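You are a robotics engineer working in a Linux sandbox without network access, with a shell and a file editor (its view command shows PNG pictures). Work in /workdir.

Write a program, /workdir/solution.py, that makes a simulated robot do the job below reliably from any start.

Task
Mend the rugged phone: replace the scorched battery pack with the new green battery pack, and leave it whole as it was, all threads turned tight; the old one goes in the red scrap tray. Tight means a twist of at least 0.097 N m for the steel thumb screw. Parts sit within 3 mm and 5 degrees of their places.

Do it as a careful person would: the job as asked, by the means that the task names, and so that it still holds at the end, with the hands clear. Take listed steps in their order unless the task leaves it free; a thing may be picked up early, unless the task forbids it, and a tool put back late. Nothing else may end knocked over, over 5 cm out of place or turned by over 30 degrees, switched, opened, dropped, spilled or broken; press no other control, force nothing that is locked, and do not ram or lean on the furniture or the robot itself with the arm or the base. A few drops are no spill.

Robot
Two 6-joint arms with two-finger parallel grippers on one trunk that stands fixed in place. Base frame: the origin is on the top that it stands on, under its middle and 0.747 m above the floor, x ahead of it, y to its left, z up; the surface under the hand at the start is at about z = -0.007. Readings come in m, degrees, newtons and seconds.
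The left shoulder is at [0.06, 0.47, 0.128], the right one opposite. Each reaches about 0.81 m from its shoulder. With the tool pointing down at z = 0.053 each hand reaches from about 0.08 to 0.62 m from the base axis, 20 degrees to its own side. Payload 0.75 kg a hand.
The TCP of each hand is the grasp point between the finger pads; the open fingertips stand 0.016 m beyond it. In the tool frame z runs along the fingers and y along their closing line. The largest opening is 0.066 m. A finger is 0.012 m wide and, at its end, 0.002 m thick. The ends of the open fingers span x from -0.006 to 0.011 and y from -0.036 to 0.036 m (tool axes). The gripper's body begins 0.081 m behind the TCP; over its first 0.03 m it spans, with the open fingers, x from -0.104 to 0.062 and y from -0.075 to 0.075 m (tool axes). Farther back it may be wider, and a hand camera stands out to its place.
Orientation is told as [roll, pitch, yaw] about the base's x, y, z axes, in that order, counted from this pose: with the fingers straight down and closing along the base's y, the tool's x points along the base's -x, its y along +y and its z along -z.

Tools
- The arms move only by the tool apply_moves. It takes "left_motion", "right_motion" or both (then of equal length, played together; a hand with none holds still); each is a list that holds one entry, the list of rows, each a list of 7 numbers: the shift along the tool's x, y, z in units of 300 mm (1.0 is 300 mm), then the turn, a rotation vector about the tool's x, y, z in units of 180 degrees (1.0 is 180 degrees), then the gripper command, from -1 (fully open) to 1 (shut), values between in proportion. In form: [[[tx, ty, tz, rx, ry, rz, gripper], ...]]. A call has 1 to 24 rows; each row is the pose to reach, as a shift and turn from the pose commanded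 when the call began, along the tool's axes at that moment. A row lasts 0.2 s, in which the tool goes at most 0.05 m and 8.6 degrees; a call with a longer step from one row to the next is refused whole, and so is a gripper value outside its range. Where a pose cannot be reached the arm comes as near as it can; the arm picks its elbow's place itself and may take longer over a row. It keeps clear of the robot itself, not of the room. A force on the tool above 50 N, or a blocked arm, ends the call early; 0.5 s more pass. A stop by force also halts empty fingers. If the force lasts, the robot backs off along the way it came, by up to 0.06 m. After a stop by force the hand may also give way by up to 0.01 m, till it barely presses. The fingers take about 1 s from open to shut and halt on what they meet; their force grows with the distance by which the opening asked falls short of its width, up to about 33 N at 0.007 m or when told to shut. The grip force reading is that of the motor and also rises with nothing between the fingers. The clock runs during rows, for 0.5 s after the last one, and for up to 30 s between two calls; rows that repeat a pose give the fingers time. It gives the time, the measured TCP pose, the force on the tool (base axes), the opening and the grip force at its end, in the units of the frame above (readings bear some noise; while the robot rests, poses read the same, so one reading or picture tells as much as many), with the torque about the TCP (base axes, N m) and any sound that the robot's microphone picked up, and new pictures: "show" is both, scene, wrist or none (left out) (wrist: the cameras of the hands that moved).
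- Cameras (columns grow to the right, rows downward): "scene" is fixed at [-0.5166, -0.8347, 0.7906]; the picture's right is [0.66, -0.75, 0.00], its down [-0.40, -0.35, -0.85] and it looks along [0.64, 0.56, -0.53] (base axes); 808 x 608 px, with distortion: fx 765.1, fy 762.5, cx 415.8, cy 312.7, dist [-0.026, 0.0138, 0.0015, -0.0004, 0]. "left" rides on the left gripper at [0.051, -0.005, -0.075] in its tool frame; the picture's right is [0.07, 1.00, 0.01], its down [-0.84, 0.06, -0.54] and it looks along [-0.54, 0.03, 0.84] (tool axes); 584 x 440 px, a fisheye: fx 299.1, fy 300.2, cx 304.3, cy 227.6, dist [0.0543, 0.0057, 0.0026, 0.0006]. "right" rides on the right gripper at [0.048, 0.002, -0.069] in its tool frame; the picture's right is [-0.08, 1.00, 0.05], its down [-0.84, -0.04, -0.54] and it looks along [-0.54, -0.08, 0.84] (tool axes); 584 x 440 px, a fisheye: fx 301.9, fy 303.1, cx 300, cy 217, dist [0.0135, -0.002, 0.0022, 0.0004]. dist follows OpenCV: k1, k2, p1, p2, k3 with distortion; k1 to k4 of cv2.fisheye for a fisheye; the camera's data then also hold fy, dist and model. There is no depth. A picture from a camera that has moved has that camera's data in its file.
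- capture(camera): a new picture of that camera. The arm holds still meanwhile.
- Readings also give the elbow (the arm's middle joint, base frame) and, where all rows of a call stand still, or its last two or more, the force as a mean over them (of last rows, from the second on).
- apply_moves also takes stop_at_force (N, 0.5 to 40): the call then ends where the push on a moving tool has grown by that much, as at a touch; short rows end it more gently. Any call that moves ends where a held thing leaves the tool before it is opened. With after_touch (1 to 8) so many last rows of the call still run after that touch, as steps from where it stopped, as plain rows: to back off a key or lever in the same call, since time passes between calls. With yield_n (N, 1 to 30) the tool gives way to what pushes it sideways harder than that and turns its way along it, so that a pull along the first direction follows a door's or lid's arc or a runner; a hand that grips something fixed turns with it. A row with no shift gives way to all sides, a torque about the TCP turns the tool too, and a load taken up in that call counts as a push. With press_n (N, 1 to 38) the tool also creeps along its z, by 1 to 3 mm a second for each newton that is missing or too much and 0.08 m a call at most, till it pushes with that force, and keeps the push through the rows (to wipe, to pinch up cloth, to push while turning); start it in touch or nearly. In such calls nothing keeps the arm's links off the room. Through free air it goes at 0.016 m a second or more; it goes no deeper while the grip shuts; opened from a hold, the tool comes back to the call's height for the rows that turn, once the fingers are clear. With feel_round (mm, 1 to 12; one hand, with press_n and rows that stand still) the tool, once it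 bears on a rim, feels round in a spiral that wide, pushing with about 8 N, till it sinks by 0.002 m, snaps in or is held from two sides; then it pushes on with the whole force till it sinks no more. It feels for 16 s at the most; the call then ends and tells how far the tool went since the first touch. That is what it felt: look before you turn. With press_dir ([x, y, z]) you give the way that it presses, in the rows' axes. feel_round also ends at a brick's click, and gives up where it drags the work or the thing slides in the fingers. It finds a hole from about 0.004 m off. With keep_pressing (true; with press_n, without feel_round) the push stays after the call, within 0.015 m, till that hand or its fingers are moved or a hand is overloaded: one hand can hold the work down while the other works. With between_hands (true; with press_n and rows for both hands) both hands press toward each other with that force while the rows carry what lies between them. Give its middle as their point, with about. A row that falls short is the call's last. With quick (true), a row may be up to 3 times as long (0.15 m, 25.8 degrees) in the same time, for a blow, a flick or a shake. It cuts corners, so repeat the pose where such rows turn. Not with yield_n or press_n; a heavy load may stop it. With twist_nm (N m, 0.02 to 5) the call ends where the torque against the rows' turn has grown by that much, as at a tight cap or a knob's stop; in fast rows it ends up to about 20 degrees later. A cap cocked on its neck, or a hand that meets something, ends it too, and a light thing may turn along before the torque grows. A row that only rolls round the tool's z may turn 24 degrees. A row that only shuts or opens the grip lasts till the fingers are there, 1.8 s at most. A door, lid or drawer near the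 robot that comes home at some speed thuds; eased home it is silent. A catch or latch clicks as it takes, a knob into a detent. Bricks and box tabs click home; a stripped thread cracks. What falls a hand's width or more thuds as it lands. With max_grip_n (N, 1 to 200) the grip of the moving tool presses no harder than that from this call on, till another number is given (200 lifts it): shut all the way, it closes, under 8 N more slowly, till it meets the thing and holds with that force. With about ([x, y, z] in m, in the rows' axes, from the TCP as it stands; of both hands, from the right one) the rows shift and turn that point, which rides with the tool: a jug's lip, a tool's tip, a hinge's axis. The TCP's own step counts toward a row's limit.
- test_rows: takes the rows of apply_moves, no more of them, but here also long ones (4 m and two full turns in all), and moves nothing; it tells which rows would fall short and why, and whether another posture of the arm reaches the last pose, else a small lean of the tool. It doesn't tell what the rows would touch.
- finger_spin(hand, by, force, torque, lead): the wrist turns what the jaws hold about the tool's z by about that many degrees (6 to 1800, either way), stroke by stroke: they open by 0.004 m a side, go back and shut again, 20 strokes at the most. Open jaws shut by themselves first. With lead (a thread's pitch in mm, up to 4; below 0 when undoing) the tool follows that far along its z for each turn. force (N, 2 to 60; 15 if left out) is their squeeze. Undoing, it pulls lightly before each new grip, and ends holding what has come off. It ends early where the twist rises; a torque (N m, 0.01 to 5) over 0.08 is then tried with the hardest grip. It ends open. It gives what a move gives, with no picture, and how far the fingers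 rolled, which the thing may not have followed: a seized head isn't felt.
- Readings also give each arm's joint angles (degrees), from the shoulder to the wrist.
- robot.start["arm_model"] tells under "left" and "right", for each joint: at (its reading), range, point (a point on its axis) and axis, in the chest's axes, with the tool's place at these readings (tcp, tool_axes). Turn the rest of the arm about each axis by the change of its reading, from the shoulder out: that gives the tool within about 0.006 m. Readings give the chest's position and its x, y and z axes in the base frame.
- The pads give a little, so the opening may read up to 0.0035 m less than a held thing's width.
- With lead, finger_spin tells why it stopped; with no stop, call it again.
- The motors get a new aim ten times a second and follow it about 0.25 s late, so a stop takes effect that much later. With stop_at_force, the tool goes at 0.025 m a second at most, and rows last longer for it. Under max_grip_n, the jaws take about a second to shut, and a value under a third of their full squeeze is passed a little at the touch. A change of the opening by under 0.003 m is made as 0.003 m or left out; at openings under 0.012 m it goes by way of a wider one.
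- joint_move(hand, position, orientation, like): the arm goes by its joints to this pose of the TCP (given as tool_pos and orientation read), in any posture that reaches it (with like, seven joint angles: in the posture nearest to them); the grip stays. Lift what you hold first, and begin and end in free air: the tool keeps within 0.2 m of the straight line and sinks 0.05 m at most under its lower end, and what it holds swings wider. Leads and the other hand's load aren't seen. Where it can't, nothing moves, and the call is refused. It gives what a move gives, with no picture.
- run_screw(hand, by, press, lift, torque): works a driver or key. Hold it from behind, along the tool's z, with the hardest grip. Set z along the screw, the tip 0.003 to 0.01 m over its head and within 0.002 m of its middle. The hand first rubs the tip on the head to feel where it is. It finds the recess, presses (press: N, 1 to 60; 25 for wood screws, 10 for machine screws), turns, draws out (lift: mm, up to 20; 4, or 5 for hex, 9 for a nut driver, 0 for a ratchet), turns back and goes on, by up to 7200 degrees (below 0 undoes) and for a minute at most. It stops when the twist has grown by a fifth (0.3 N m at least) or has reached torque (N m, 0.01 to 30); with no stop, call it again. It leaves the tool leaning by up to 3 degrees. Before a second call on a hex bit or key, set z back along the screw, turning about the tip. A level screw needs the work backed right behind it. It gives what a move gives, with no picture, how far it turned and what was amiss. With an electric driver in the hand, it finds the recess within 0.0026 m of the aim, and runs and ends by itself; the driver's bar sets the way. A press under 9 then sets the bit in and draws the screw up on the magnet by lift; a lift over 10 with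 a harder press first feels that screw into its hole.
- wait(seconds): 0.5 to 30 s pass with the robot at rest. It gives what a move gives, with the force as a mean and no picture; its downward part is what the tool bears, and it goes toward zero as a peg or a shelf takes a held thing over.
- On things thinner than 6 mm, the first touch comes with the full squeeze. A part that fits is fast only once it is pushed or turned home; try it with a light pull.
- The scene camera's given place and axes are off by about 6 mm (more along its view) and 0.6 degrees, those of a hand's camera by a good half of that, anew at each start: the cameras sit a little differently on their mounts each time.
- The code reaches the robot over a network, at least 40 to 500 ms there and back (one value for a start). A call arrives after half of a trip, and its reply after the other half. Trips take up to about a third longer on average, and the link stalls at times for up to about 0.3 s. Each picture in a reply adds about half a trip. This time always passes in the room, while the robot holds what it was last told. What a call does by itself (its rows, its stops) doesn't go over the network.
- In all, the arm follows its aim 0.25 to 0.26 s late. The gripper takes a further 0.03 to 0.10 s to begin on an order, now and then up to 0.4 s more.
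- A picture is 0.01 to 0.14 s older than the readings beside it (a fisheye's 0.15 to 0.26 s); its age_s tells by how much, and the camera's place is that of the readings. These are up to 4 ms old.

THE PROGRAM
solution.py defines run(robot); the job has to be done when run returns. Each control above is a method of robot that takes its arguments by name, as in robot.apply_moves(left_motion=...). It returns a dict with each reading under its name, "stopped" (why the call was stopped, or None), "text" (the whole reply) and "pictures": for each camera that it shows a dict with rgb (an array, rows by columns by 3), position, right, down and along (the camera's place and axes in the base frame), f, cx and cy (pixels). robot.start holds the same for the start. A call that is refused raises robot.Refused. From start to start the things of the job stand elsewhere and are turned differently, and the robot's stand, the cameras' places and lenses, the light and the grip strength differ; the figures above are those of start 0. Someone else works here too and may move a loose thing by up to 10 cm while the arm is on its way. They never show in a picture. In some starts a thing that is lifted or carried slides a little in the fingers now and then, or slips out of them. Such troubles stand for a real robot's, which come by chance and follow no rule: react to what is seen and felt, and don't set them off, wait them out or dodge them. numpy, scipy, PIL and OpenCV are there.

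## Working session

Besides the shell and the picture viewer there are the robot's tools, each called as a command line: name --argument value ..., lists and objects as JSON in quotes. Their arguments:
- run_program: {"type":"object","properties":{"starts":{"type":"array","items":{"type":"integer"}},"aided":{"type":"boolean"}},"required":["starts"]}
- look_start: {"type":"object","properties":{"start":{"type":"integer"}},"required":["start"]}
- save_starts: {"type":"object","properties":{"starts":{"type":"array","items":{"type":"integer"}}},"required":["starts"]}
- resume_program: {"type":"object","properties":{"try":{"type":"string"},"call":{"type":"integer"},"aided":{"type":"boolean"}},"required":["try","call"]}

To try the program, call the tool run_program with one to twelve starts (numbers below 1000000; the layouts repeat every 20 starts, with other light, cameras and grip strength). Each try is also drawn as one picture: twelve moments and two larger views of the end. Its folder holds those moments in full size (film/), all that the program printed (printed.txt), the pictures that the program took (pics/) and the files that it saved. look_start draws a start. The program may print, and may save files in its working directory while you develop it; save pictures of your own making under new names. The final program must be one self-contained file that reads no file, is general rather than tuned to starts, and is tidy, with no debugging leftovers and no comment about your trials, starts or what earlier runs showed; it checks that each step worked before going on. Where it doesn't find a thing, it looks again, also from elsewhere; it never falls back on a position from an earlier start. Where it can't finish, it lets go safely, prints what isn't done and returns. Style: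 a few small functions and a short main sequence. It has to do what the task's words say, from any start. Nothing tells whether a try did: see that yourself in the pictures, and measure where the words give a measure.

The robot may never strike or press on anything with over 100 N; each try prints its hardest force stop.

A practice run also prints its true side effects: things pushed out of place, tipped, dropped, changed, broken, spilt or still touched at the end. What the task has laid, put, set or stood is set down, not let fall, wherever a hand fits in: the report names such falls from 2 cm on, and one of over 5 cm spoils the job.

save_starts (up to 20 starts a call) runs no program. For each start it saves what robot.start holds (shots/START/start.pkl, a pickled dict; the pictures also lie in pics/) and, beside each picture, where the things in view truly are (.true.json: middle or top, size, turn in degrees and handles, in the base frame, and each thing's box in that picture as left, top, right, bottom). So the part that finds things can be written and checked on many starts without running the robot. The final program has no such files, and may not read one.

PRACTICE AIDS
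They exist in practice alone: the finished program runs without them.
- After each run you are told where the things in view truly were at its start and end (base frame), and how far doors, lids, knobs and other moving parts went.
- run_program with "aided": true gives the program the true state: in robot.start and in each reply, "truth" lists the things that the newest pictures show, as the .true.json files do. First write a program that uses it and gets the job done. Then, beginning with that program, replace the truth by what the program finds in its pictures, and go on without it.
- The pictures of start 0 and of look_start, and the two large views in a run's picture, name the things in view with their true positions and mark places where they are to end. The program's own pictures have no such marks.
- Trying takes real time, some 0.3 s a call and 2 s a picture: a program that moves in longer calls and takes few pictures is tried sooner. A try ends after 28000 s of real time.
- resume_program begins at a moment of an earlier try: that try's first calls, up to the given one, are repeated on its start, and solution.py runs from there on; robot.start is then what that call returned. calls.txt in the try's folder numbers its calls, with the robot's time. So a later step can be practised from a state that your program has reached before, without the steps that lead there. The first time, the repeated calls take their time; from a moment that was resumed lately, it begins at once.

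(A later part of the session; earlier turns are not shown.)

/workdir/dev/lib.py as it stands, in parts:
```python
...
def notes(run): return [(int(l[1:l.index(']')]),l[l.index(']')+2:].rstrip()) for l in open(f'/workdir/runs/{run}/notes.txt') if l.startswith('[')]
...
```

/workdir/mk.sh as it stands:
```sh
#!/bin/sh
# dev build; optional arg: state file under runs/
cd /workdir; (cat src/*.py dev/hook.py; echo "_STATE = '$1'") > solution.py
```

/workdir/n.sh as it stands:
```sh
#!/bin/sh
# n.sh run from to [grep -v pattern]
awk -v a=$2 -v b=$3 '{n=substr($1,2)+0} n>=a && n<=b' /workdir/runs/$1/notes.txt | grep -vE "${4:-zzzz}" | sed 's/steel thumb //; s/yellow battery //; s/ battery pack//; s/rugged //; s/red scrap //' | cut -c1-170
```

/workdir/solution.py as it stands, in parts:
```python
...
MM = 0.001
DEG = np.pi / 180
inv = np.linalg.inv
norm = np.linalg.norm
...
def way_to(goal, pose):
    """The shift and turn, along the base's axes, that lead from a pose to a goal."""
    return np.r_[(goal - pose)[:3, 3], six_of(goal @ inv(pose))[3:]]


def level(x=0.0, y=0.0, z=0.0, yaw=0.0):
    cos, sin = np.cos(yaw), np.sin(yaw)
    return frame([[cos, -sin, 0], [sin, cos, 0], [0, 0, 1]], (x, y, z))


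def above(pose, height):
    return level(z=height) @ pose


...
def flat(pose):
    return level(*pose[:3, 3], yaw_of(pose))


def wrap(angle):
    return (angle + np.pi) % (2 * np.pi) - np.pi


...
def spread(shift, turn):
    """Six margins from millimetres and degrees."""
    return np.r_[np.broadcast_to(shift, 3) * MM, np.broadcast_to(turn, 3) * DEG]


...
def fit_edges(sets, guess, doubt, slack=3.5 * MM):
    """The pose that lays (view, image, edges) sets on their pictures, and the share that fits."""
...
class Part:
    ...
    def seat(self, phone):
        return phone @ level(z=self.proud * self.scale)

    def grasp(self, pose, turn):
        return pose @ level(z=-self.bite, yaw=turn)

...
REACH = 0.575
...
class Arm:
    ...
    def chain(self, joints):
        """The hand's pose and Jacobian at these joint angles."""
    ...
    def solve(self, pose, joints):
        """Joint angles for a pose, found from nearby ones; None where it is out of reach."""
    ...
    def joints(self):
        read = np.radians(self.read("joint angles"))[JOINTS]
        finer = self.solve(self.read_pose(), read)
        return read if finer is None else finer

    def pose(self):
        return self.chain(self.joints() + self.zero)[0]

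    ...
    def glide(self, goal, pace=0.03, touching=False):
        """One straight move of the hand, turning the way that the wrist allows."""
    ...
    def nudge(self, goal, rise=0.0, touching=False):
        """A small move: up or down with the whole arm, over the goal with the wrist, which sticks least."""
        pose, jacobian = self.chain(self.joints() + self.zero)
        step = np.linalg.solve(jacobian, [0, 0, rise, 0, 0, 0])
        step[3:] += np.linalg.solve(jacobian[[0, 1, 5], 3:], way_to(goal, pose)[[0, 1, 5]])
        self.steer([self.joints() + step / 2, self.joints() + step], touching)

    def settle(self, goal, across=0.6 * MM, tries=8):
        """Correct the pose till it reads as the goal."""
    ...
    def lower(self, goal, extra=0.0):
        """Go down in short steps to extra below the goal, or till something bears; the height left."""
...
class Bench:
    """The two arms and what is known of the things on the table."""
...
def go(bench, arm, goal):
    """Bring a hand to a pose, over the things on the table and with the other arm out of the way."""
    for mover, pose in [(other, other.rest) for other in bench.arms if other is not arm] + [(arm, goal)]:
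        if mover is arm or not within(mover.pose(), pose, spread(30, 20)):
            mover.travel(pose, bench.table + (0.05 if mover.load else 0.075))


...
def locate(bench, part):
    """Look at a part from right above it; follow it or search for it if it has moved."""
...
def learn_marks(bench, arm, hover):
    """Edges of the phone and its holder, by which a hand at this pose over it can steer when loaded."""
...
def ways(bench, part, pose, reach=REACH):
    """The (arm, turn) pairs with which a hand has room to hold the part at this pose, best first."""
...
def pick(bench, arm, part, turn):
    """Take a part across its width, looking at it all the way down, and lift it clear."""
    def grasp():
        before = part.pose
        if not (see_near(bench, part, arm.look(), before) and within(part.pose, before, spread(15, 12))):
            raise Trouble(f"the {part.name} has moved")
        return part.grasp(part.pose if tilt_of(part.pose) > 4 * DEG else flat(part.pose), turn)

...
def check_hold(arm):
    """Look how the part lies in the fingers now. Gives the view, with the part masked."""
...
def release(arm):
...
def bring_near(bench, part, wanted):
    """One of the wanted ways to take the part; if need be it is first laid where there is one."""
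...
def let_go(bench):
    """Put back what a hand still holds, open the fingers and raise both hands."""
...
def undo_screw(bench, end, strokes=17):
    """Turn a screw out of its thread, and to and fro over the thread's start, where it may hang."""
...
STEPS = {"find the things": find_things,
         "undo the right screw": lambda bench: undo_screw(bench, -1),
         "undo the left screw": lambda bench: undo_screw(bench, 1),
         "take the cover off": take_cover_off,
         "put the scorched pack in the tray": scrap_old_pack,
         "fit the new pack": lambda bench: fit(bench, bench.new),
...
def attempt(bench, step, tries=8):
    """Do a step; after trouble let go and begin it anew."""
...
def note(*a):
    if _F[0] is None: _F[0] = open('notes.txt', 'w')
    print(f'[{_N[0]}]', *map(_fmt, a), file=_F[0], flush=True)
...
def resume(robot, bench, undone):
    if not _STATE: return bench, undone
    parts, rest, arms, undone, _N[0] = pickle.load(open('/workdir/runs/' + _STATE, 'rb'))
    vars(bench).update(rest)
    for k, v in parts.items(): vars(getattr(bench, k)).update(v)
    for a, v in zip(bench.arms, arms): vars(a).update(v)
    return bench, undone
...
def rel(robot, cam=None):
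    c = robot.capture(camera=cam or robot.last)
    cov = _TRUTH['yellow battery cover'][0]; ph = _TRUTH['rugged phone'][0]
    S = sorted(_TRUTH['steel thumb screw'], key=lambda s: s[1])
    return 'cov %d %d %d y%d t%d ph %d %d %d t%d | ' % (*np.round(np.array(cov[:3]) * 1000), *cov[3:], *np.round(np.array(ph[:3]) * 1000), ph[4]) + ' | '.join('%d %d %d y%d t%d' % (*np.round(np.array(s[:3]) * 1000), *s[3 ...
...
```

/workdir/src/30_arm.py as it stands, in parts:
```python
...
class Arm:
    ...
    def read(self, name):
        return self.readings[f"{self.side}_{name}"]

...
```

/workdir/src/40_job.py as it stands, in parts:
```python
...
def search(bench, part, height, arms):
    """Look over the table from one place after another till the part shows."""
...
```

```bash
cd /workdir && cat > dev/k.py <<'E'
import glob,re,ast,pickle
for d in sorted(glob.glob('runs/018_*')+glob.glob('runs/022_*')+glob.glob('runs/028_*')+glob.glob('runs/031_*'), key=lambda d:int(d.split('start')[1])%20):
    L=open(d+'/notes.txt').read().split('\n')
    i=[k for k,l in enumerate(L) if "next ['put the cover on']" in l]
    if not i: print(d[5:],'-'); continue
    sc=[(k,l.split()[2] if 'left screw' not in l else 'left',sorted(ast.literal_eval(l[l.index('[(') :]),key=lambda s:s[1])) for k,l in enumerate(L) if 'TRUE' in l and re.search(r'screw \[\(',l)]
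    low=[s for s in sc if s[0]>i[0] and s[1]=='lowered']
    if not low: print(d[5:],'no low'); continue
    before=[s for s in sc if s[0]<low[0][0]][-1]
    cov=[ast.literal_eval(l[l.index('[('):])[0] for k,l in enumerate(L) if 'TRUE' in l and 'cover [(' in l and k<=low[0][0]][-1]
    print(d[5:].ljust(13),'cov',cov[3],'before',[int(s[3]) for s in before[2]],'low',[(round((s[2]-cov[2])*1000),int(s[3]),s[4]) for s in low[0][2]],'end',[int(s[3]) for s in sc[-1][2]])
E
python dev/k.py
```

```text
018_start0    cov -95.0 before [70, 34] low [(2, 69, 0), (2, 33, 0)] end [139, 101]
031_start200  cov -95.0 before [101, 47] low [(7, 94, 0), (7, 14, 0)] end [164, 87]
028_start1    cov -91.0 before [117, 150] low [(7, 117, 0), (7, 150, 0)] end [-115, -80]
018_start2    cov -94.0 before [132, -15] low [(7, 133, 0), (7, -18, 0)] end [162, 13]
018_start3    cov -93.0 before [-95, -137] low [(5, -84, 0), (5, -139, 0)] end [-51, -105]
031_start203  cov -93.0 before [-68, -138] low [(5, -68, 0), (5, -138, 0)] end [-29, -107]
022_start4    cov -91.0 before [90, 78] low [(6, 91, 0), (6, 71, 0)] end [31, 95]
028_start4    cov -91.0 before [163, 148] low [(6, 163, 0), (6, 148, 0)] end [116, 97]
031_start204  cov -91.0 before [164, 134] low [(6, 164, 0), (6, 134, 0)] end [126, 83]
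022_start5    cov -87.0 before [137, -78] low [(7, 137, 0), (7, -78, 0)] end [-149, -1]
022_start6    cov -84.0 before [-128, -90] low [(7, -124, 1), (6, -99, 0)] end [12, -100]
031_start206  cov -84.0 before [-124, 26] low [(14, -152, 90), (6, 24, 0)] end [-172, 24]
022_start7    cov -93.0 before [39, 135] low [(3, 38, 0), (3, 134, 0)] end [-115, -25]
018_start8    cov -83.0 before [128, 36] low [(7, 128, 0), (7, 35, 0)] end [21, -70]
022_start8    cov -83.0 before [-128, 35] low [(3, -127, 0), (3, 36, 0)] end [127, -93]
031_start208  cov -84.0 before [-98, 111] low [(3, -98, 1), (3, 111, 1)] end [150, 6]
018_start9    cov -83.0 before [-5, 167] low [(7, -7, 0), (7, 167, 2)] end [147, -68]
022_start9    cov -83.0 before [-85, 138] low [(7, -89, 0), (7, 145, 0)] end [55, -71]
031_start209  cov -83.0 before [-175, 171] low [(2, -176, 1), (2, 170, 1)] end [-33, 172]
022_start10 -
028_start10   cov -96.0 before [143, 8] low [(7, 143, 4), (2, 8, 0)] end [69, -37]
022_start11   cov -95.0 before [103, -67] low [(6, 104, 0), (6, -66, 0)] end [-163, 28]
028_start12   cov -93.0 before [41, 41] low [(7, 41, 0), (7, 44, 0)] end [-130, -129]
018_start13   cov -96.0 before [-143, 127] low [(5, -141, 0), (5, 128, 0)] end [-35, -134]
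031_start213  cov -95.0 before [-138, 140] low [(5, -137, 0), (5, 139, 0)] end [-37, -120]
028_start14   cov -92.0 before [162, 151] low [(6, 162, 0), (6, 150, 0)] end [-106, -116]
028_start15   cov -96.0 before [-10, -147] low [(2, -10, 1), (3, -147, 1)] end [7, -142]
031_start215  cov -96.0 before [67, 16] low [(2, 67, 1), (2, 16, 1)] end [-81, 48]
028_start16   cov -93.0 before [132, 138] low [(7, 132, 0), (7, 128, 0)] end [151, 154]
031_start216  cov -93.0 before [133, 131] low [(7, 135, 0), (7, 133, 0)] end [148, 135]
028_start17   cov -89.0 before [111, 148] low [(6, 111, 0), (6, 148, 0)] end [-21, 19]
028_start18   cov -93.0 before [161, 15] low [(3, 160, 0), (3, 15, 0)] end [161, 17]
028_start19   cov -88.0 before [164, 159] low [(3, 163, 0), (3, 158, 0)] end [168, 167]
031_start219  cov -88.0 before [142, 156] low [(8, 143, 0), (8, 156, 0)] end [159, 153]
```

```bash
cd /workdir && ./n.sh 031_start209 590 626 'see |hold'; cat > dev/x.py <<'E'


def _run(robot):
    bench = Bench(robot); bench, _ = resume(robot, bench, [])
    arm = bench.right; arm.opening = 0; robot.last = 'right'
    goal = flat(arm.pose() @ level(0.2*MM, -0.6*MM, -12.1*MM))
    rng = np.random.default_rng(1)
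    note('R', rel(robot))
    for k in range(24):
        d = rng.uniform(-1, 1, 2) * MM
        g = goal @ level(*d)
        arm.settle(above(g, 11*MM), tries=3)
        note('R up', inv(goal) @ arm.pose(), rel(robot))
        arm.nudge(g, 5.3*MM - (arm.pose() - g)[2, 3], touching=True)
        note('R dn', inv(goal) @ arm.pose(), arm.read('contact_force'), rel(robot))
        if any(s[4] > 20 for s in _TRUTH['steel thumb screw']): break
E
./mk.sh 031_start206/state385.pkl; cat dev/x.py >> solution.py
```

```text
[590] aim <0.0 -1.3 18.1|-0.3 0.3 0.2> 0.9462
[594] aim <0.2 1.3 11.5|-0.4 -0.1 0.1> 0.8702
[598] aim <0.5 -0.8 11.6|-0.4 -0.4 -0.1> 0.9813
[601] aim <-0.4 0.4 11.5|-0.3 -0.0 0.0> 0.9221
[602]   lower <1.4 0.6 8.3|0.6 -0.1 -0.1> [-0.6, 0.1, 2.0]
[603]   lower <1.5 0.6 8.2|0.6 -0.1 -0.1> [0.9, -0.1, 5.9]
[604]   lower <2.2 1.1 8.2|0.7 -0.3 0.0> [1.5, -0.8, 12.8]
[605] aim <-1.8 -1.9 8.5|0.2 -0.8 -0.3> 0.9325
[605]    TRUE lowered cover [(0.36, 0.058, 0.031, -83.0, 1)]
[605]    TRUE lowered screw [(0.354, 0.107, 0.033, 170.0, 1), (0.366, 0.009, 0.033, -176.0, 1)]
[609] lift 0.01028 [-0.54  0.27]
[611] aim <-1.3 -1.6 18.8|0.3 -0.2 -0.2> 0.9057
[615] aim <-0.8 -0.4 12.9|-1.0 -0.2 0.2> 0.9664
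[618] aim <0.0 0.5 13.0|-0.5 -0.5 -0.2> 0.9611
[619]   lower <-1.2 -0.1 9.0|0.7 0.5 0.0> [0.5, -0.7, 2.5]
[620]   lower <0.0 -0.3 4.4|0.7 0.2 0.1> [0.9, -1.6, 2.4]
[621]   lower <0.9 0.1 1.3|0.7 0.1 0.1> [0.1, -0.5, 3.1]
[622]   lower <0.9 0.2 1.2|0.8 0.1 0.1> [-1.3, 2.5, 2.8]
[623]   lower <0.9 0.2 1.0|0.8 0.1 0.1> [0.7, -1.0, 5.3]
[624]   lower <0.9 0.3 1.0|0.8 -0.0 0.1> [1.9, -1.0, 9.6]
[625] aim <-1.0 -0.2 0.7|-0.5 -0.6 0.3> 0.5798
[625]    TRUE lowered cover [(0.359, 0.059, 0.023, -83.0, 1)]
[625]    TRUE lowered screw [(0.353, 0.109, 0.03, 171.0, 0), (0.398, -0.014, 0.027, -33.0, 180)]
[625]    TRUE lowered phone [(0.357, 0.071, 0.011, -83.0, 0)]
```

resume_program --try "031_start206" --call 427 --aided true

```text
start 206: the program ran to its end; ended at 825 s after 131 calls; force stops 0; side effects: mend cover is still touched; picture: runs/036_start206/film.png
truly, at the start (base frame, m): new green battery pack middle [0.101, 0.222, 0.005], turned 63.0 degrees; yellow battery cover middle [0.299, -0.01, 0.027], turned -84.0 degrees; steel thumb screw middle [0.293, 0.046, 0.032], turned 139.0 degrees; steel thumb screw middle [0.305, -0.066, 0.031], turned -5.0 degrees; red scrap tray top [0.294, -0.252, 0.002], turned -71.0 degrees; rugged phone middle [0.298, 0.003, 0.014], turned -84.0 degrees; red scrap tray middle [0.294, -0.252, 0.012], turned -71.0 degrees; leaflet middle [0.521, -0.068, 0.124], turned -77.0 degrees
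truly, at the end (base frame, m): yellow battery cover middle [0.299, -0.011, 0.034], turned -84.0 degrees; steel thumb screw middle [0.292, 0.046, 0.039], turned 27.0 degrees; steel thumb screw middle [0.304, -0.066, 0.036], turned -128.0 degrees; scorched battery pack middle [0.295, -0.252, 0.008], turned -70.0 degrees; red scrap tray top [0.294, -0.252, 0.002], turned -71.0 degrees; rugged phone middle [0.297, 0.003, 0.018], turned -84.0 degrees; leaflet middle [0.521, -0.068, 0.124], turned -77.0 degrees; red scrap tray middle [0.294, -0.252, 0.012], turned -71.0 degrees; screenless blue phone middle [0.241, 0.522, 0.022], turned -46.0 degrees; ribbed parts rest middle [0.275, 0.555, 0.008], turned -46.0 degrees; new white screen middle [0.306, 0.585, 0.019], turned -46.0 degrees; red press pad middle [0.075, 0.677, 0.003], turned -122.0 degrees
```

```bash
cd /workdir && grep " R " runs/036_start206/notes.txt | cut -c1-190
```

```text
[386] R cov 299 -11 39 y-84 t0 ph 298 2 14 t0 | 306 -68 43 y-124 t0 | 292 44 42 y26 t0
[387] R up <-0.1 0.5 12.1|0.3 0.5 0.0> cov 299 -11 39 y-84 t0 ph 298 2 14 t0 | 306 -68 43 y-124 t0 | 292 44 42 y26 t0
[389] R dn <-0.2 0.6 9.1|0.2 0.3 -0.0> [3.6, 7.1, -0.5] cov 299 -11 36 y-84 t0 ph 298 2 14 t0 | 306 -68 39 y-124 t0 | 292 44 39 y26 t0
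[393] R up <-1.1 0.4 12.4|-0.0 -0.2 0.0> cov 299 -12 40 y-84 t1 ph 298 2 14 t0 | 306 -69 42 y-124 t1 | 293 43 43 y26 t1
[395] R dn <-0.6 0.0 5.9|-0.1 -0.4 -0.0> [0.0, 1.4, 1.1] cov 300 -11 33 y-84 t1 ph 298 2 14 t0 | 306 -68 35 y-124 t1 | 293 44 37 y26 t1
[397] R up <-0.2 -0.2 11.2|0.2 0.1 0.1> cov 300 -11 38 y-84 t0 ph 298 2 14 t0 | 306 -65 41 y-128 t0 | 293 44 42 y26 t0
[399] R dn <-0.5 -0.0 2.9|0.5 0.0 -0.1> [-0.5, 0.6, 1.2] cov 300 -11 30 y-84 t1 ph 297 2 14 t0 | 305 -66 34 y-128 t0 | 293 46 34 y27 t0
[403] R up <-0.1 -0.7 12.0|0.0 -0.0 -0.0> cov 301 -11 39 y-84 t1 ph 298 3 22 t1 | 305 -66 41 y-128 t1 | 293 46 43 y27 t1
[405] R dn <-0.2 -0.5 7.5|-0.0 -0.2 -0.1> [-1.4, -3.0, -1.9] cov 300 -11 35 y-84 t1 ph 298 3 18 t1 | 305 -66 37 y-128 t1 | 293 46 39 y27 t1
[407] R up <0.2 -0.8 10.3|0.1 -0.1 -0.1> cov 300 -11 37 y-84 t1 ph 298 3 21 t1 | 305 -66 39 y-128 t1 | 293 46 41 y27 t1
[409] R dn <0.2 -0.5 6.0|0.1 -0.5 -0.2> [-0.8, 1.3, -1.3] cov 300 -10 33 y-84 t1 ph 298 3 16 t1 | 305 -66 35 y-128 t1 | 293 46 37 y27 t1
[413] R up <0.6 -0.6 11.3|-0.0 -0.1 0.1> cov 300 -10 38 y-84 t1 ph 298 3 22 t1 | 305 -66 40 y-128 t1 | 293 46 42 y27 t1
[415] R dn <1.0 0.2 5.3|0.3 -0.2 -0.1> [0.3, 0.4, -0.8] cov 299 -9 32 y-84 t1 ph 297 3 16 t1 | 304 -66 35 y-128 t1 | 293 46 36 y27 t1
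[419] R up <-1.1 0.6 9.8|0.1 0.3 -0.0> cov 299 -12 37 y-84 t1 ph 298 2 20 t1 | 305 -67 39 y-128 t1 | 293 45 40 y27 t1
[421] R dn <-0.6 0.4 8.3|0.1 -0.1 -0.1> [1.1, 2.2, -0.7] cov 299 -11 36 y-84 t1 ph 298 3 19 t1 | 305 -66 38 y-128 t1 | 293 46 39 y27 t1
[425] R up <-0.0 0.2 13.6|-0.1 -0.0 0.2> cov 300 -11 40 y-84 t1 ph 298 3 24 t1 | 305 -66 43 y-128 t1 | 293 46 44 y27 t1
[427] R dn <-0.6 -0.3 6.4|-0.5 -0.3 -0.1> [-2.0, -3.4, -3.7] cov 300 -11 34 y-84 t1 ph 298 2 17 t1 | 305 -67 36 y-128 t1 | 293 45 38 y27 t1
[431] R up <-0.3 -0.1 10.8|-0.3 -0.0 0.1> cov 300 -11 38 y-84 t1 ph 298 2 21 t1 | 305 -67 40 y-128 t1 | 293 45 42 y27 t1
[433] R dn <-1.2 0.2 7.3|-0.4 -0.0 0.1> [1.9, 3.0, -1.2] cov 299 -12 35 y-84 t1 ph 297 2 18 t1 | 304 -67 37 y-128 t1 | 292 45 38 y27 t1
[436] R up <-0.9 -0.4 10.9|-0.5 0.2 -0.1> cov 300 -12 38 y-84 t1 ph 298 2 21 t1 | 305 -67 40 y-128 t1 | 293 45 41 y27 t1
[438] R dn <-0.4 -0.6 8.7|-0.7 0.1 0.0> [-0.8, 0.2, -1.1] cov 300 -11 36 y-84 t1 ph 298 3 19 t1 | 305 -66 38 y-128 t1 | 293 46 39 y27 t1
[440] R up <0.1 -0.4 10.2|-0.7 0.0 0.0> cov 300 -11 37 y-84 t1 ph 298 3 20 t1 | 305 -66 40 y-128 t1 | 293 46 41 y27 t1
[442] R dn <0.9 -0.5 8.4|-0.8 -0.3 -0.0> [0.4, -0.1, -1.2] cov 300 -10 36 y-84 t1 ph 298 3 19 t1 | 305 -66 38 y-128 t1 | 293 46 40 y27 t1
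[446] R up <0.4 0.5 11.0|-0.5 -0.2 -0.1> cov 299 -10 38 y-84 t1 ph 297 3 21 t1 | 304 -66 40 y-128 t1 | 292 46 42 y27 t1
[448] R dn <0.3 1.6 8.6|-0.4 -0.2 0.2> [1.9, 0.4, -1.2] cov 298 -11 36 y-84 t1 ph 297 2 19 t1 | 304 -67 38 y-128 t1 | 292 45 40 y27 t1
[452] R up <1.5 0.4 10.2|-0.6 -0.5 -0.0> cov 299 -9 37 y-84 t1 ph 298 3 21 t1 | 305 -66 39 y-128 t1 | 293 46 41 y27 t1
[454] R dn <0.1 1.1 6.9|-0.5 -0.3 -0.0> [0.9, 2.6, -1.4] cov 299 -11 34 y-84 t1 ph 297 2 17 t1 | 304 -67 36 y-128 t1 | 292 45 38 y27 t1
[458] R up <0.6 -0.4 9.8|-0.8 -0.4 -0.0> cov 300 -10 37 y-84 t1 ph 298 3 20 t1 | 305 -66 39 y-128 t1 | 293 46 41 y27 t1
[460] R dn <-0.4 -0.3 6.1|-1.1 -0.3 0.0> [-1.1, -1.8, -3.2] cov 300 -11 33 y-84 t2 ph 298 2 16 t2 | 305 -67 35 y-128 t2 | 293 45 37 y27 t2
[464] R up <-0.6 0.9 12.5|0.0 0.1 0.1> cov 299 -11 40 y-84 t1 ph 297 3 23 t1 | 304 -66 42 y-128 t1 | 292 46 43 y27 t1
[466] R dn <1.2 0.1 6.6|-0.2 -0.4 0.1> [-1.2, -2.0, -1.6] cov 299 -10 33 y-84 t1 ph 297 2 16 t1 | 305 -66 35 y-128 t1 | 293 45 37 y27 t1
[470] R up <0.3 -0.7 9.0|-0.4 0.1 -0.1> cov 300 -10 36 y-84 t1 ph 298 3 19 t1 | 305 -66 39 y-128 t1 | 293 46 40 y27 t1
[472] R dn <-1.1 -0.4 4.7|-0.6 0.2 -0.0> [-0.4, 0.5, -2.5] cov 300 -12 32 y-84 t1 ph 298 2 15 t0 | 305 -67 34 y-128 t0 | 293 45 35 y27 t0
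[474] R up <-0.1 0.3 11.0|-0.1 0.4 -0.1> cov 299 -11 38 y-84 t0 ph 297 3 21 t0 | 304 -66 41 y-129 t0 | 293 46 41 y27 t0
[476] R dn <0.2 0.2 8.2|-0.2 0.1 0.2> [-0.1, 1.7, -0.7] cov 299 -10 35 y-84 t1 ph 297 3 18 t1 | 304 -66 38 y-128 t1 | 292 46 39 y27 t1
[479] R up <0.2 1.1 10.6|0.1 0.2 -0.1> cov 299 -11 38 y-84 t0 ph 297 3 21 t0 | 304 -66 40 y-128 t0 | 292 46 41 y27 t0
[481] R dn <1.1 0.8 8.7|0.0 -0.1 -0.1> [0.8, -0.1, 0.1] cov 299 -10 36 y-84 t1 ph 297 3 19 t1 | 304 -66 38 y-128 t1 | 292 46 39 y27 t1
[485] R up <0.0 0.1 10.3|-0.2 0.4 0.1> cov 300 -11 37 y-84 t0 ph 298 2 20 t0 | 305 -66 40 y-128 t0 | 293 45 41 y27 t0
[487] R dn <-1.0 1.1 6.8|-0.5 0.6 0.4> [0.9, 1.9, -2.2] cov 299 -12 34 y-83 t1 ph 297 2 17 t1 | 304 -66 37 y-128 t1 | 292 45 37 y27 t1
[491] R up <-0.3 -0.5 10.2|-0.3 0.3 -0.0> cov 300 -11 37 y-84 t0 ph 298 3 20 t0 | 305 -66 40 y-128 t0 | 293 46 40 y27 t0
[493] R dn <0.3 -0.8 7.0|-0.4 -0.0 -0.1> [0.2, 2.7, -0.6] cov 300 -10 34 y-84 t1 ph 298 3 17 t1 | 305 -66 37 y-128 t1 | 293 46 38 y27 t1
[497] R up <-0.7 0.8 10.2|0.2 0.3 0.1> cov 299 -11 37 y-84 t0 ph 297 2 20 t0 | 304 -66 40 y-128 t0 | 293 45 40 y27 t0
[499] R dn <0.7 1.1 7.6|0.4 -0.4 -0.1> [2.0, 0.0, -2.0] cov 299 -10 35 y-84 t1 ph 297 3 18 t1 | 304 -66 37 y-128 t1 | 293 46 39 y27 t1
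[502] R up <0.5 -0.6 10.5|0.1 -0.3 -0.1> cov 300 -10 38 y-84 t1 ph 298 3 21 t1 | 305 -66 40 y-128 t1 | 294 46 41 y27 t1
[504] R dn <0.3 -0.7 8.9|-0.1 -0.4 -0.1> [-2.3, -3.3, -2.2] cov 300 -10 36 y-84 t1 ph 298 3 19 t1 | 305 -66 38 y-128 t1 | 293 46 40 y27 t1
[506] R up <0.8 -0.4 12.0|-0.0 -0.5 0.1> cov 300 -10 39 y-84 t1 ph 298 3 22 t1 | 305 -66 41 y-128 t1 | 293 46 43 y27 t1
[508] R dn <1.5 -0.6 9.5|-0.2 -0.9 0.1> [-0.3, 0.3, -0.4] cov 300 -9 37 y-84 t1 ph 298 3 20 t1 | 305 -66 38 y-128 t1 | 293 46 41 y27 t1
[512] R up <0.4 -0.1 10.9|-0.0 -0.6 0.0> cov 300 -10 38 y-84 t1 ph 298 3 21 t1 | 305 -66 40 y-128 t1 | 293 46 42 y27 t1
[514] R dn <0.0 0.9 7.2|0.1 -0.7 0.0> [0.7, 2.5, -2.6] cov 299 -11 34 y-84 t1 ph 297 3 18 t1 | 304 -66 36 y-128 t1 | 292 46 39 y27 t1
```

```bash
cd /workdir && cat > dev/x.py <<'E'


def _screws():
    return np.array(sorted(_TRUTH['steel thumb screw'], key=lambda s: s[1])) * [1000, 1000, 1000, 1, 1]

def _run(robot):
    bench = Bench(robot); bench, _ = resume(robot, bench, [])
    cover = bench.cover
    holes = np.array([(305.2, -66.0), (293.0, 46.0)])
    rng = np.random.default_rng(2)
    locate(bench, cover)
    arm, turn = bring_near(bench, cover, ways(bench, cover, cover.seat(bench.phone)))
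    marks = learn_marks(bench, arm, cover.grasp(cover.seat(level(z=12 * MM)), turn))
    def aim():
        view = check_hold(arm)
        phone, share = fit_edges([(view, tone(view.rgb), edges) for tone, edges in marks], bench.phone, spread(3, (0.5, 0.5, 1)), 3 * MM)
        if share > 0.4: bench.phone = phone
        return cover.seat(bench.phone) @ inv(arm.hold)
    for k in range(40):
        try:
            let_go(bench)
            pick(bench, arm, cover, turn)
            go(bench, arm, above(cover.seat(bench.phone), 14 * MM) @ inv(arm.hold))
            goal = aim() @ level(*rng.uniform(-2.2, 2.2, 2) * MM)
            arm.settle(above(goal, 11 * MM), tries=4)
            rel(robot, arm.side); s0 = _screws(); p0 = arm.pose()
            path = []
            steer = arm.steer
            def spy(*a, **kw):
                steer(*a, **kw); path.append(np.r_[(arm.pose() - p0)[:2, 3], (arm.pose() - goal)[2, 3]] / MM)
            arm.steer = spy
            arm.lower(goal)
            del arm.steer
            text = rel(robot, arm.side); s1 = _screws()
            at = min(path, key=lambda p: abs(p[2] - 4))
            if len(s1) < 2 or len(s0) < 2: note('R missing', text); break
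            for i in range(2):
                off = s0[i, :2] + at[:2] - holes[i]
                note('R', k, 'RL'[i], 'off', off.round(1), '%.1f' % norm(off), 'after', (s1[i, :2] - holes[i]).round(), 'z', s1[i, 2], 'dyaw', wrap((s1[i, 3] - s0[i, 3]) * DEG) / DEG, 'tilt', s1[i, 4], [round(float(p[2]), 1) for p in path] if i else '')
            if s1[:, 4].max() > 20: break
            release(arm)
            for end in (-1, 1): undo_screw(bench, end, 0)
        except bench.troubles as t:
            note('R trouble', t)
E
./mk.sh 031_start206/state331.pkl; cat dev/x.py >> solution.py
```

```text
(no output)
```

resume_program --try "031_start206" --call 331 --aided true

```text
start 206: the program ran to its end; ended at 5126 s after 3374 calls; force stops 0; side effects: none; picture: runs/037_start206/film.png
truly, at the start (base frame, m): new green battery pack middle [0.101, 0.222, 0.005], turned 63.0 degrees; yellow battery cover middle [0.299, -0.01, 0.027], turned -84.0 degrees; steel thumb screw middle [0.293, 0.046, 0.032], turned 139.0 degrees; steel thumb screw middle [0.305, -0.066, 0.031], turned -5.0 degrees; red scrap tray top [0.294, -0.252, 0.002], turned -71.0 degrees; rugged phone middle [0.298, 0.003, 0.014], turned -84.0 degrees; red scrap tray middle [0.294, -0.252, 0.012], turned -71.0 degrees; leaflet middle [0.521, -0.068, 0.124], turned -77.0 degrees
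truly, at the end (base frame, m): new green battery pack middle [0.101, 0.222, 0.005], turned 63.0 degrees; yellow battery cover middle [0.299, -0.011, 0.027], turned -85.0 degrees; steel thumb screw middle [0.293, 0.046, 0.034], turned 50.0 degrees; steel thumb screw middle [0.305, -0.066, 0.034], turned -13.0 degrees; scorched battery pack middle [0.295, -0.252, 0.008], turned -70.0 degrees; red scrap tray top [0.294, -0.252, 0.002], turned -71.0 degrees; rugged phone middle [0.298, 0.003, 0.014], turned -84.0 degrees; red scrap tray middle [0.294, -0.252, 0.012], turned -71.0 degrees; leaflet middle [0.521, -0.068, 0.124], turned -77.0 degrees
```

```bash
cd /workdir; grep " R " runs/037_start206/notes.txt | cut -d' ' -f3- | cut -c1-130
```

```text
0 R off [-0.5 -2.2] 2.2 after [-0.  0.] z 34 dyaw -3 tilt 0 
0 L off [ 0.7 -2.2] 2.3 after [0. 0.] z 34 dyaw -1 tilt 0 [6.3, 1.8, 1.5, 0.6]
1 R off [0.2 0.5] 0.6 after [-0.  0.] z 34 dyaw 1 tilt 0 
1 L off [3.4 0.5] 3.4 after [0. 0.] z 34 dyaw 2 tilt 0 [6.6, 2.1, 0.4]
2 R off [-0.9 -0.2] 1.0 after [-0.  0.] z 34 dyaw -5 tilt 0 
2 L off [-0.7 -0.2] 0.8 after [0. 0.] z 34 dyaw -1 tilt 0 [5.7, 1.5, 0.0]
3 R off [ 1.9 -3.6] 4.1 after [5. 1.] z 35 dyaw 0 tilt 16 
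3 L off [ 2.1 -3.6] 4.2 after [5. 1.] z 35 dyaw 0 tilt 17 [4.2, 2.7, -0.4]
trouble a screw does not sit in its hole
4 R off [-1.3 -2.4] 2.8 after [-0.  0.] z 34 dyaw 1 tilt 0 
4 L off [-1.1 -2.4] 2.7 after [0. 0.] z 34 dyaw 0 tilt 0 [8.0, 2.9, 1.0, 1.0, 0.9, 0.8, 0.8, 0.7]
5 R off [ 2.6 -0.8] 2.7 after [-0.  0.] z 34 dyaw -1 tilt 0 
5 L off [ 2.8 -0.8] 2.9 after [0. 0.] z 34 dyaw 9 tilt 0 [6.4, 2.2, 0.6]
6 R off [0.8 1.4] 1.6 after [-1.  0.] z 34 dyaw 1 tilt 0 
6 L off [2.  1.4] 2.4 after [-1.  0.] z 34 dyaw -1 tilt 0 [6.2, 2.6, 1.2, 0.7]
7 R off [ 0.6 -0.1] 0.6 after [-0.  0.] z 34 dyaw -2 tilt 0 
7 L off [ 0.8 -0.1] 0.8 after [0. 0.] z 34 dyaw 8 tilt 0 [7.3, 3.1, 0.5]
8 R off [0.7 1.4] 1.6 after [-0.  0.] z 34 dyaw 9 tilt 0 
8 L off [-0.1  1.4] 1.4 after [0. 0.] z 34 dyaw -2 tilt 0 [7.7, 3.1, 0.5]
9 R off [ 1.3 -3. ] 3.3 after [-0.  0.] z 34 dyaw 0 tilt 0 
9 L off [ 1.5 -3. ] 3.4 after [1. 0.] z 34 dyaw 13 tilt 0 [7.6, 4.7, 1.3, 1.1, 0.1]
10 R off [0.9 0.4] 1.0 after [-1.  0.] z 34 dyaw 0 tilt 0 
10 L off [1.1 0.4] 1.1 after [-1.  0.] z 34 dyaw 0 tilt 0 [7.6, 2.9, 0.3]
11 R off [-0.4  2.8] 2.8 after [-1.  1.] z 34 dyaw 2 tilt 0 
11 L off [0.8 2.8] 2.9 after [0. 1.] z 34 dyaw -9 tilt 0 [10.6, 5.8, 1.3, 1.2, 1.1, 0.3]
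12 R off [-1.6 -0.9] 1.8 after [-1.  0.] z 34 dyaw 4 tilt 0 
12 L off [-0.4 -0.9] 1.0 after [-1. -1.] z 34 dyaw 0 tilt 0 [6.0, 2.6, -0.3]
13 R off [-0.5  0.4] 0.7 after [-1.  0.] z 34 dyaw 0 tilt 0 
13 L off [-0.3  0.4] 0.5 after [0. 0.] z 34 dyaw 0 tilt 0 [7.0, 2.1, 1.1, -0.0]
14 R off [ 1.9 -1.9] 2.7 after [ 3. -2.] z 35 dyaw 0 tilt 0 
14 L off [ 3.1 -1.9] 3.6 after [ 3. -2.] z 35 dyaw 0 tilt 0 [6.3, 2.0, -0.1]
15 R off [-2.1 -0.6] 2.2 after [-1.  0.] z 34 dyaw 7 tilt 0 
15 L off [ 0.1 -0.6] 0.6 after [-1.  0.] z 34 dyaw 2 tilt 0 [8.2, 2.9, 1.5, 0.6]
16 R off [-0.5  0.9] 1.0 after [-0.  0.] z 34 dyaw 1 tilt 0 
16 L off [-0.3  0.9] 0.9 after [0. 0.] z 34 dyaw 0 tilt 0 [8.2, 3.7, 1.0, 0.8]
17 R off [ 1.7 -0.2] 1.7 after [-0.  0.] z 34 dyaw 1 tilt 0 
17 L off [ 1.9 -0.2] 1.9 after [0. 0.] z 34 dyaw -3 tilt 0 [7.7, 2.6, 0.1]
18 R off [ 0.8 -1.3] 1.5 after [-0.  0.] z 34 dyaw 1 tilt 0 
18 L off [ 2.  -1.3] 2.4 after [0. 0.] z 34 dyaw -1 tilt 0 [9.1, 3.2, 0.8]
19 R off [2.  2.1] 2.9 after [-0.  0.] z 34 dyaw 0 tilt 0 
19 L off [1.2 2.1] 2.4 after [0. 0.] z 34 dyaw -1 tilt 0 [7.2, 3.2, 0.4]
20 R off [0.9 1.1] 1.4 after [-0.  0.] z 34 dyaw 1 tilt 0 
20 L off [0.1 1.1] 1.1 after [0. 0.] z 34 dyaw 5 tilt 0 [6.8, 3.2, 0.3]
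21 R off [1.  1.1] 1.5 after [-0.  0.] z 34 dyaw -4 tilt 0 
21 L off [2.2 1.1] 2.4 after [0. 0.] z 34 dyaw 32 tilt 0 [8.1, 4.0, 0.7]
22 R off [1.1 0.8] 1.4 after [-0.  1.] z 34 dyaw -2 tilt 0 
22 L off [1.3 0.8] 1.6 after [0. 1.] z 34 dyaw 0 tilt 0 [3.7, 1.5, 1.3, -0.0]
23 R off [2.9 1.2] 3.1 after [3. 1.] z 35 dyaw 0 tilt 0 
23 L off [3.1 0.2] 3.1 after [3. 1.] z 35 dyaw 0 tilt 0 [6.3, 1.7, 1.7, 0.5]
24 R off [ 2.1 -1.7] 2.7 after [ 2. -2.] z 35 dyaw 0 tilt 0 
24 L off [ 3.3 -1.7] 3.7 after [ 3. -2.] z 35 dyaw 0 tilt 0 [7.1, 2.7, 0.4]
25 R off [1.2 2.8] 3.1 after [-1.  0.] z 34 dyaw 0 tilt 0 
25 L off [0.4 2.8] 2.8 after [0. 0.] z 34 dyaw 8 tilt 0 [9.6, 4.9, 0.6]
26 R off [-2.8  2.4] 3.7 after [-0.  0.] z 34 dyaw -2 tilt 0 
26 L off [-1.6  1.4] 2.1 after [0. 0.] z 34 dyaw 0 tilt 0 [5.7, 1.8, 0.4]
27 R off [-0.5 -0.2] 0.6 after [-1.  0.] z 34 dyaw 0 tilt 0 
27 L off [-0.3 -0.2] 0.4 after [0. 0.] z 34 dyaw 0 tilt 0 [7.9, 3.4, 1.7, 0.1]
28 R off [-0.2  0.5] 0.5 after [-1.  0.] z 34 dyaw 1 tilt 0 
28 L off [0.  0.5] 0.5 after [ 0. -1.] z 34 dyaw 0 tilt 0 [6.5, -0.7]
29 R off [ 3.4 -2.1] 4.0 after [ 2. -1.] z 35 dyaw 0 tilt 0 
29 L off [ 3.6 -2.1] 4.1 after [ 2. -1.] z 35 dyaw 0 tilt 0 [7.3, 2.3, 0.1]
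30 R off [ 2.6 -0.9] 2.7 after [3. 0.] z 35 dyaw 0 tilt 0 
30 L off [ 2.8 -0.9] 2.9 after [3. 0.] z 35 dyaw 0 tilt 0 [8.9, 5.3, 1.1, 0.6]
31 R off [ 0.8 -0.5] 0.9 after [-0.  0.] z 34 dyaw 49 tilt 0 
31 L off [ 2.  -0.5] 2.0 after [0. 0.] z 34 dyaw 3 tilt 0 [6.0, 1.7, 0.8, 0.2]
32 R off [-1.4 -2.5] 2.9 after [-1. -3.] z 35 dyaw 0 tilt 0 
32 L off [ 0.8 -2.5] 2.7 after [ 0. -3.] z 35 dyaw 0 tilt 0 [6.8, 2.6, 0.8]
33 R off [ 0.7 -1. ] 1.2 after [-0.  0.] z 34 dyaw 14 tilt 0 
33 L off [ 0.9 -1. ] 1.4 after [0. 0.] z 34 dyaw -17 tilt 0 [7.5, 3.4, 1.1, 1.0, -0.5]
34 R off [1.4 0.2] 1.4 after [-0.  0.] z 34 dyaw -1 tilt 0 
34 L off [0.6 0.2] 0.6 after [0. 0.] z 34 dyaw -21 tilt 0 [6.7, 2.3, 1.3, 0.7]
35 R off [ 0. -0.] 0.0 after [-0.  0.] z 34 dyaw 0 tilt 0 
35 L off [ 0.2 -0. ] 0.2 after [0. 0.] z 34 dyaw 0 tilt 0 [7.2, 3.6, 1.4, 1.4, 1.4, 1.1, 0.6]
36 R off [-1.2 -0.3] 1.3 after [-1.  0.] z 34 dyaw 0 tilt 0 
36 L off [-0.  -0.3] 0.3 after [0. 0.] z 34 dyaw 1 tilt 0 [5.4, 0.7]
37 R off [0.8 0.2] 0.9 after [-0.  0.] z 34 dyaw -4 tilt 0 
37 L off [1.  0.2] 1.1 after [0. 0.] z 34 dyaw -3 tilt 0 [6.5, 1.9, 0.9, 0.4]
38 R off [-0.1 -1.5] 1.5 after [-0.  1.] z 34 dyaw 0 tilt 0 
38 L off [ 0.1 -1.5] 1.5 after [0. 1.] z 34 dyaw 2 tilt 0 [5.9, 2.0, 0.6]
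39 R off [1.3 1.3] 1.8 after [-0.  1.] z 34 dyaw 0 tilt 0 
39 L off [1.5 1.3] 2.0 after [0. 1.] z 34 dyaw 7 tilt 0 [10.6, 6.7, 2.6, 0.6]
```

```bash
cd /workdir && cat > dev/x.py <<'E'


def _screws():
    return np.array(sorted(_TRUTH['steel thumb screw'], key=lambda s: s[1])) * [1000, 1000, 1000, 1, 1]

def _run(robot):
    bench = Bench(robot)
    for name in list(STEPS)[:3]: attempt(bench, STEPS[name])
    cover = bench.cover
    rng = np.random.default_rng(int(abs(cover.pose[1, 3]) * 1e6))
    locate(bench, cover)
    arm, turn = ways(bench, cover, cover.pose, REACH + 0.01)[0]
    rel(robot, arm.side); holes = _screws()[:, :2]; seat = None
    for k, kind in enumerate('FGFGFGFGFGSSSS'):
        try:
            let_go(bench)
            pick(bench, arm, cover, turn)
            if seat is None: seat = arm.source
            for _ in range(3):
                goal = seat @ level(*rng.uniform(-0.9, 0.9, 2) * MM) @ inv(arm.hold)
                arm.settle(above(goal, 11.5 * MM), tries=4)
                rel(robot, arm.side); s0 = _screws(); p0 = arm.pose()
                pose, jacobian = arm.chain(arm.joints() + arm.zero)
                step = np.linalg.solve(jacobian, [0, 0, (goal - pose)[2, 3] - (0 if kind == 'S' else 2 * MM), 0, 0, 0])
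                step[3:] += np.linalg.solve(jacobian[[0, 1, 5], 3:], way_to(goal, pose)[[0, 1, 5]])
                n = {'F': 1, 'G': 2, 'S': 22}[kind]
                arm.steer([arm.joints() + step * (i + 1) / n for i in range(n)], True)
                left = (arm.pose() - goal)[2, 3] / MM
                if left < 5: break
                note('R', k, kind, 'caught', left, arm.read('contact_force'))
                arm.glide(above(arm.pose(), 6 * MM), pace=3 * MM)
            text = rel(robot, arm.side); s1 = _screws()
            at = (arm.pose() - p0)[:2, 3] / MM
            if len(s1) < 2 or len(s0) < 2: note('R', k, kind, 'missing', text); break
            for i in range(2):
                off = s0[i, :2] + at[:2] - holes[i]
                note('R', k, kind, 'RL'[i], 'off', '%.1f' % norm(off), 'after', '%.1f' % norm(s1[i, :2] - holes[i]), 'dyaw', '%d' % round(wrap((s1[i, 3] - s0[i, 3]) * DEG) / DEG), 'tilt', s1[i, 4], 'left', '%.1f' % left, 'drift', '%.1f' % norm(at), 'F', arm.read('contact_force')[2])
            if s1[:, 4].max() > 20: break
            release(arm)
            for end in (-1, 1): undo_screw(bench, end, 0)
        except bench.troubles as t:
            note('R', k, kind, 'trouble', t)
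E
./mk.sh; cat dev/x.py >> solution.py
```

```text
(no output)
```

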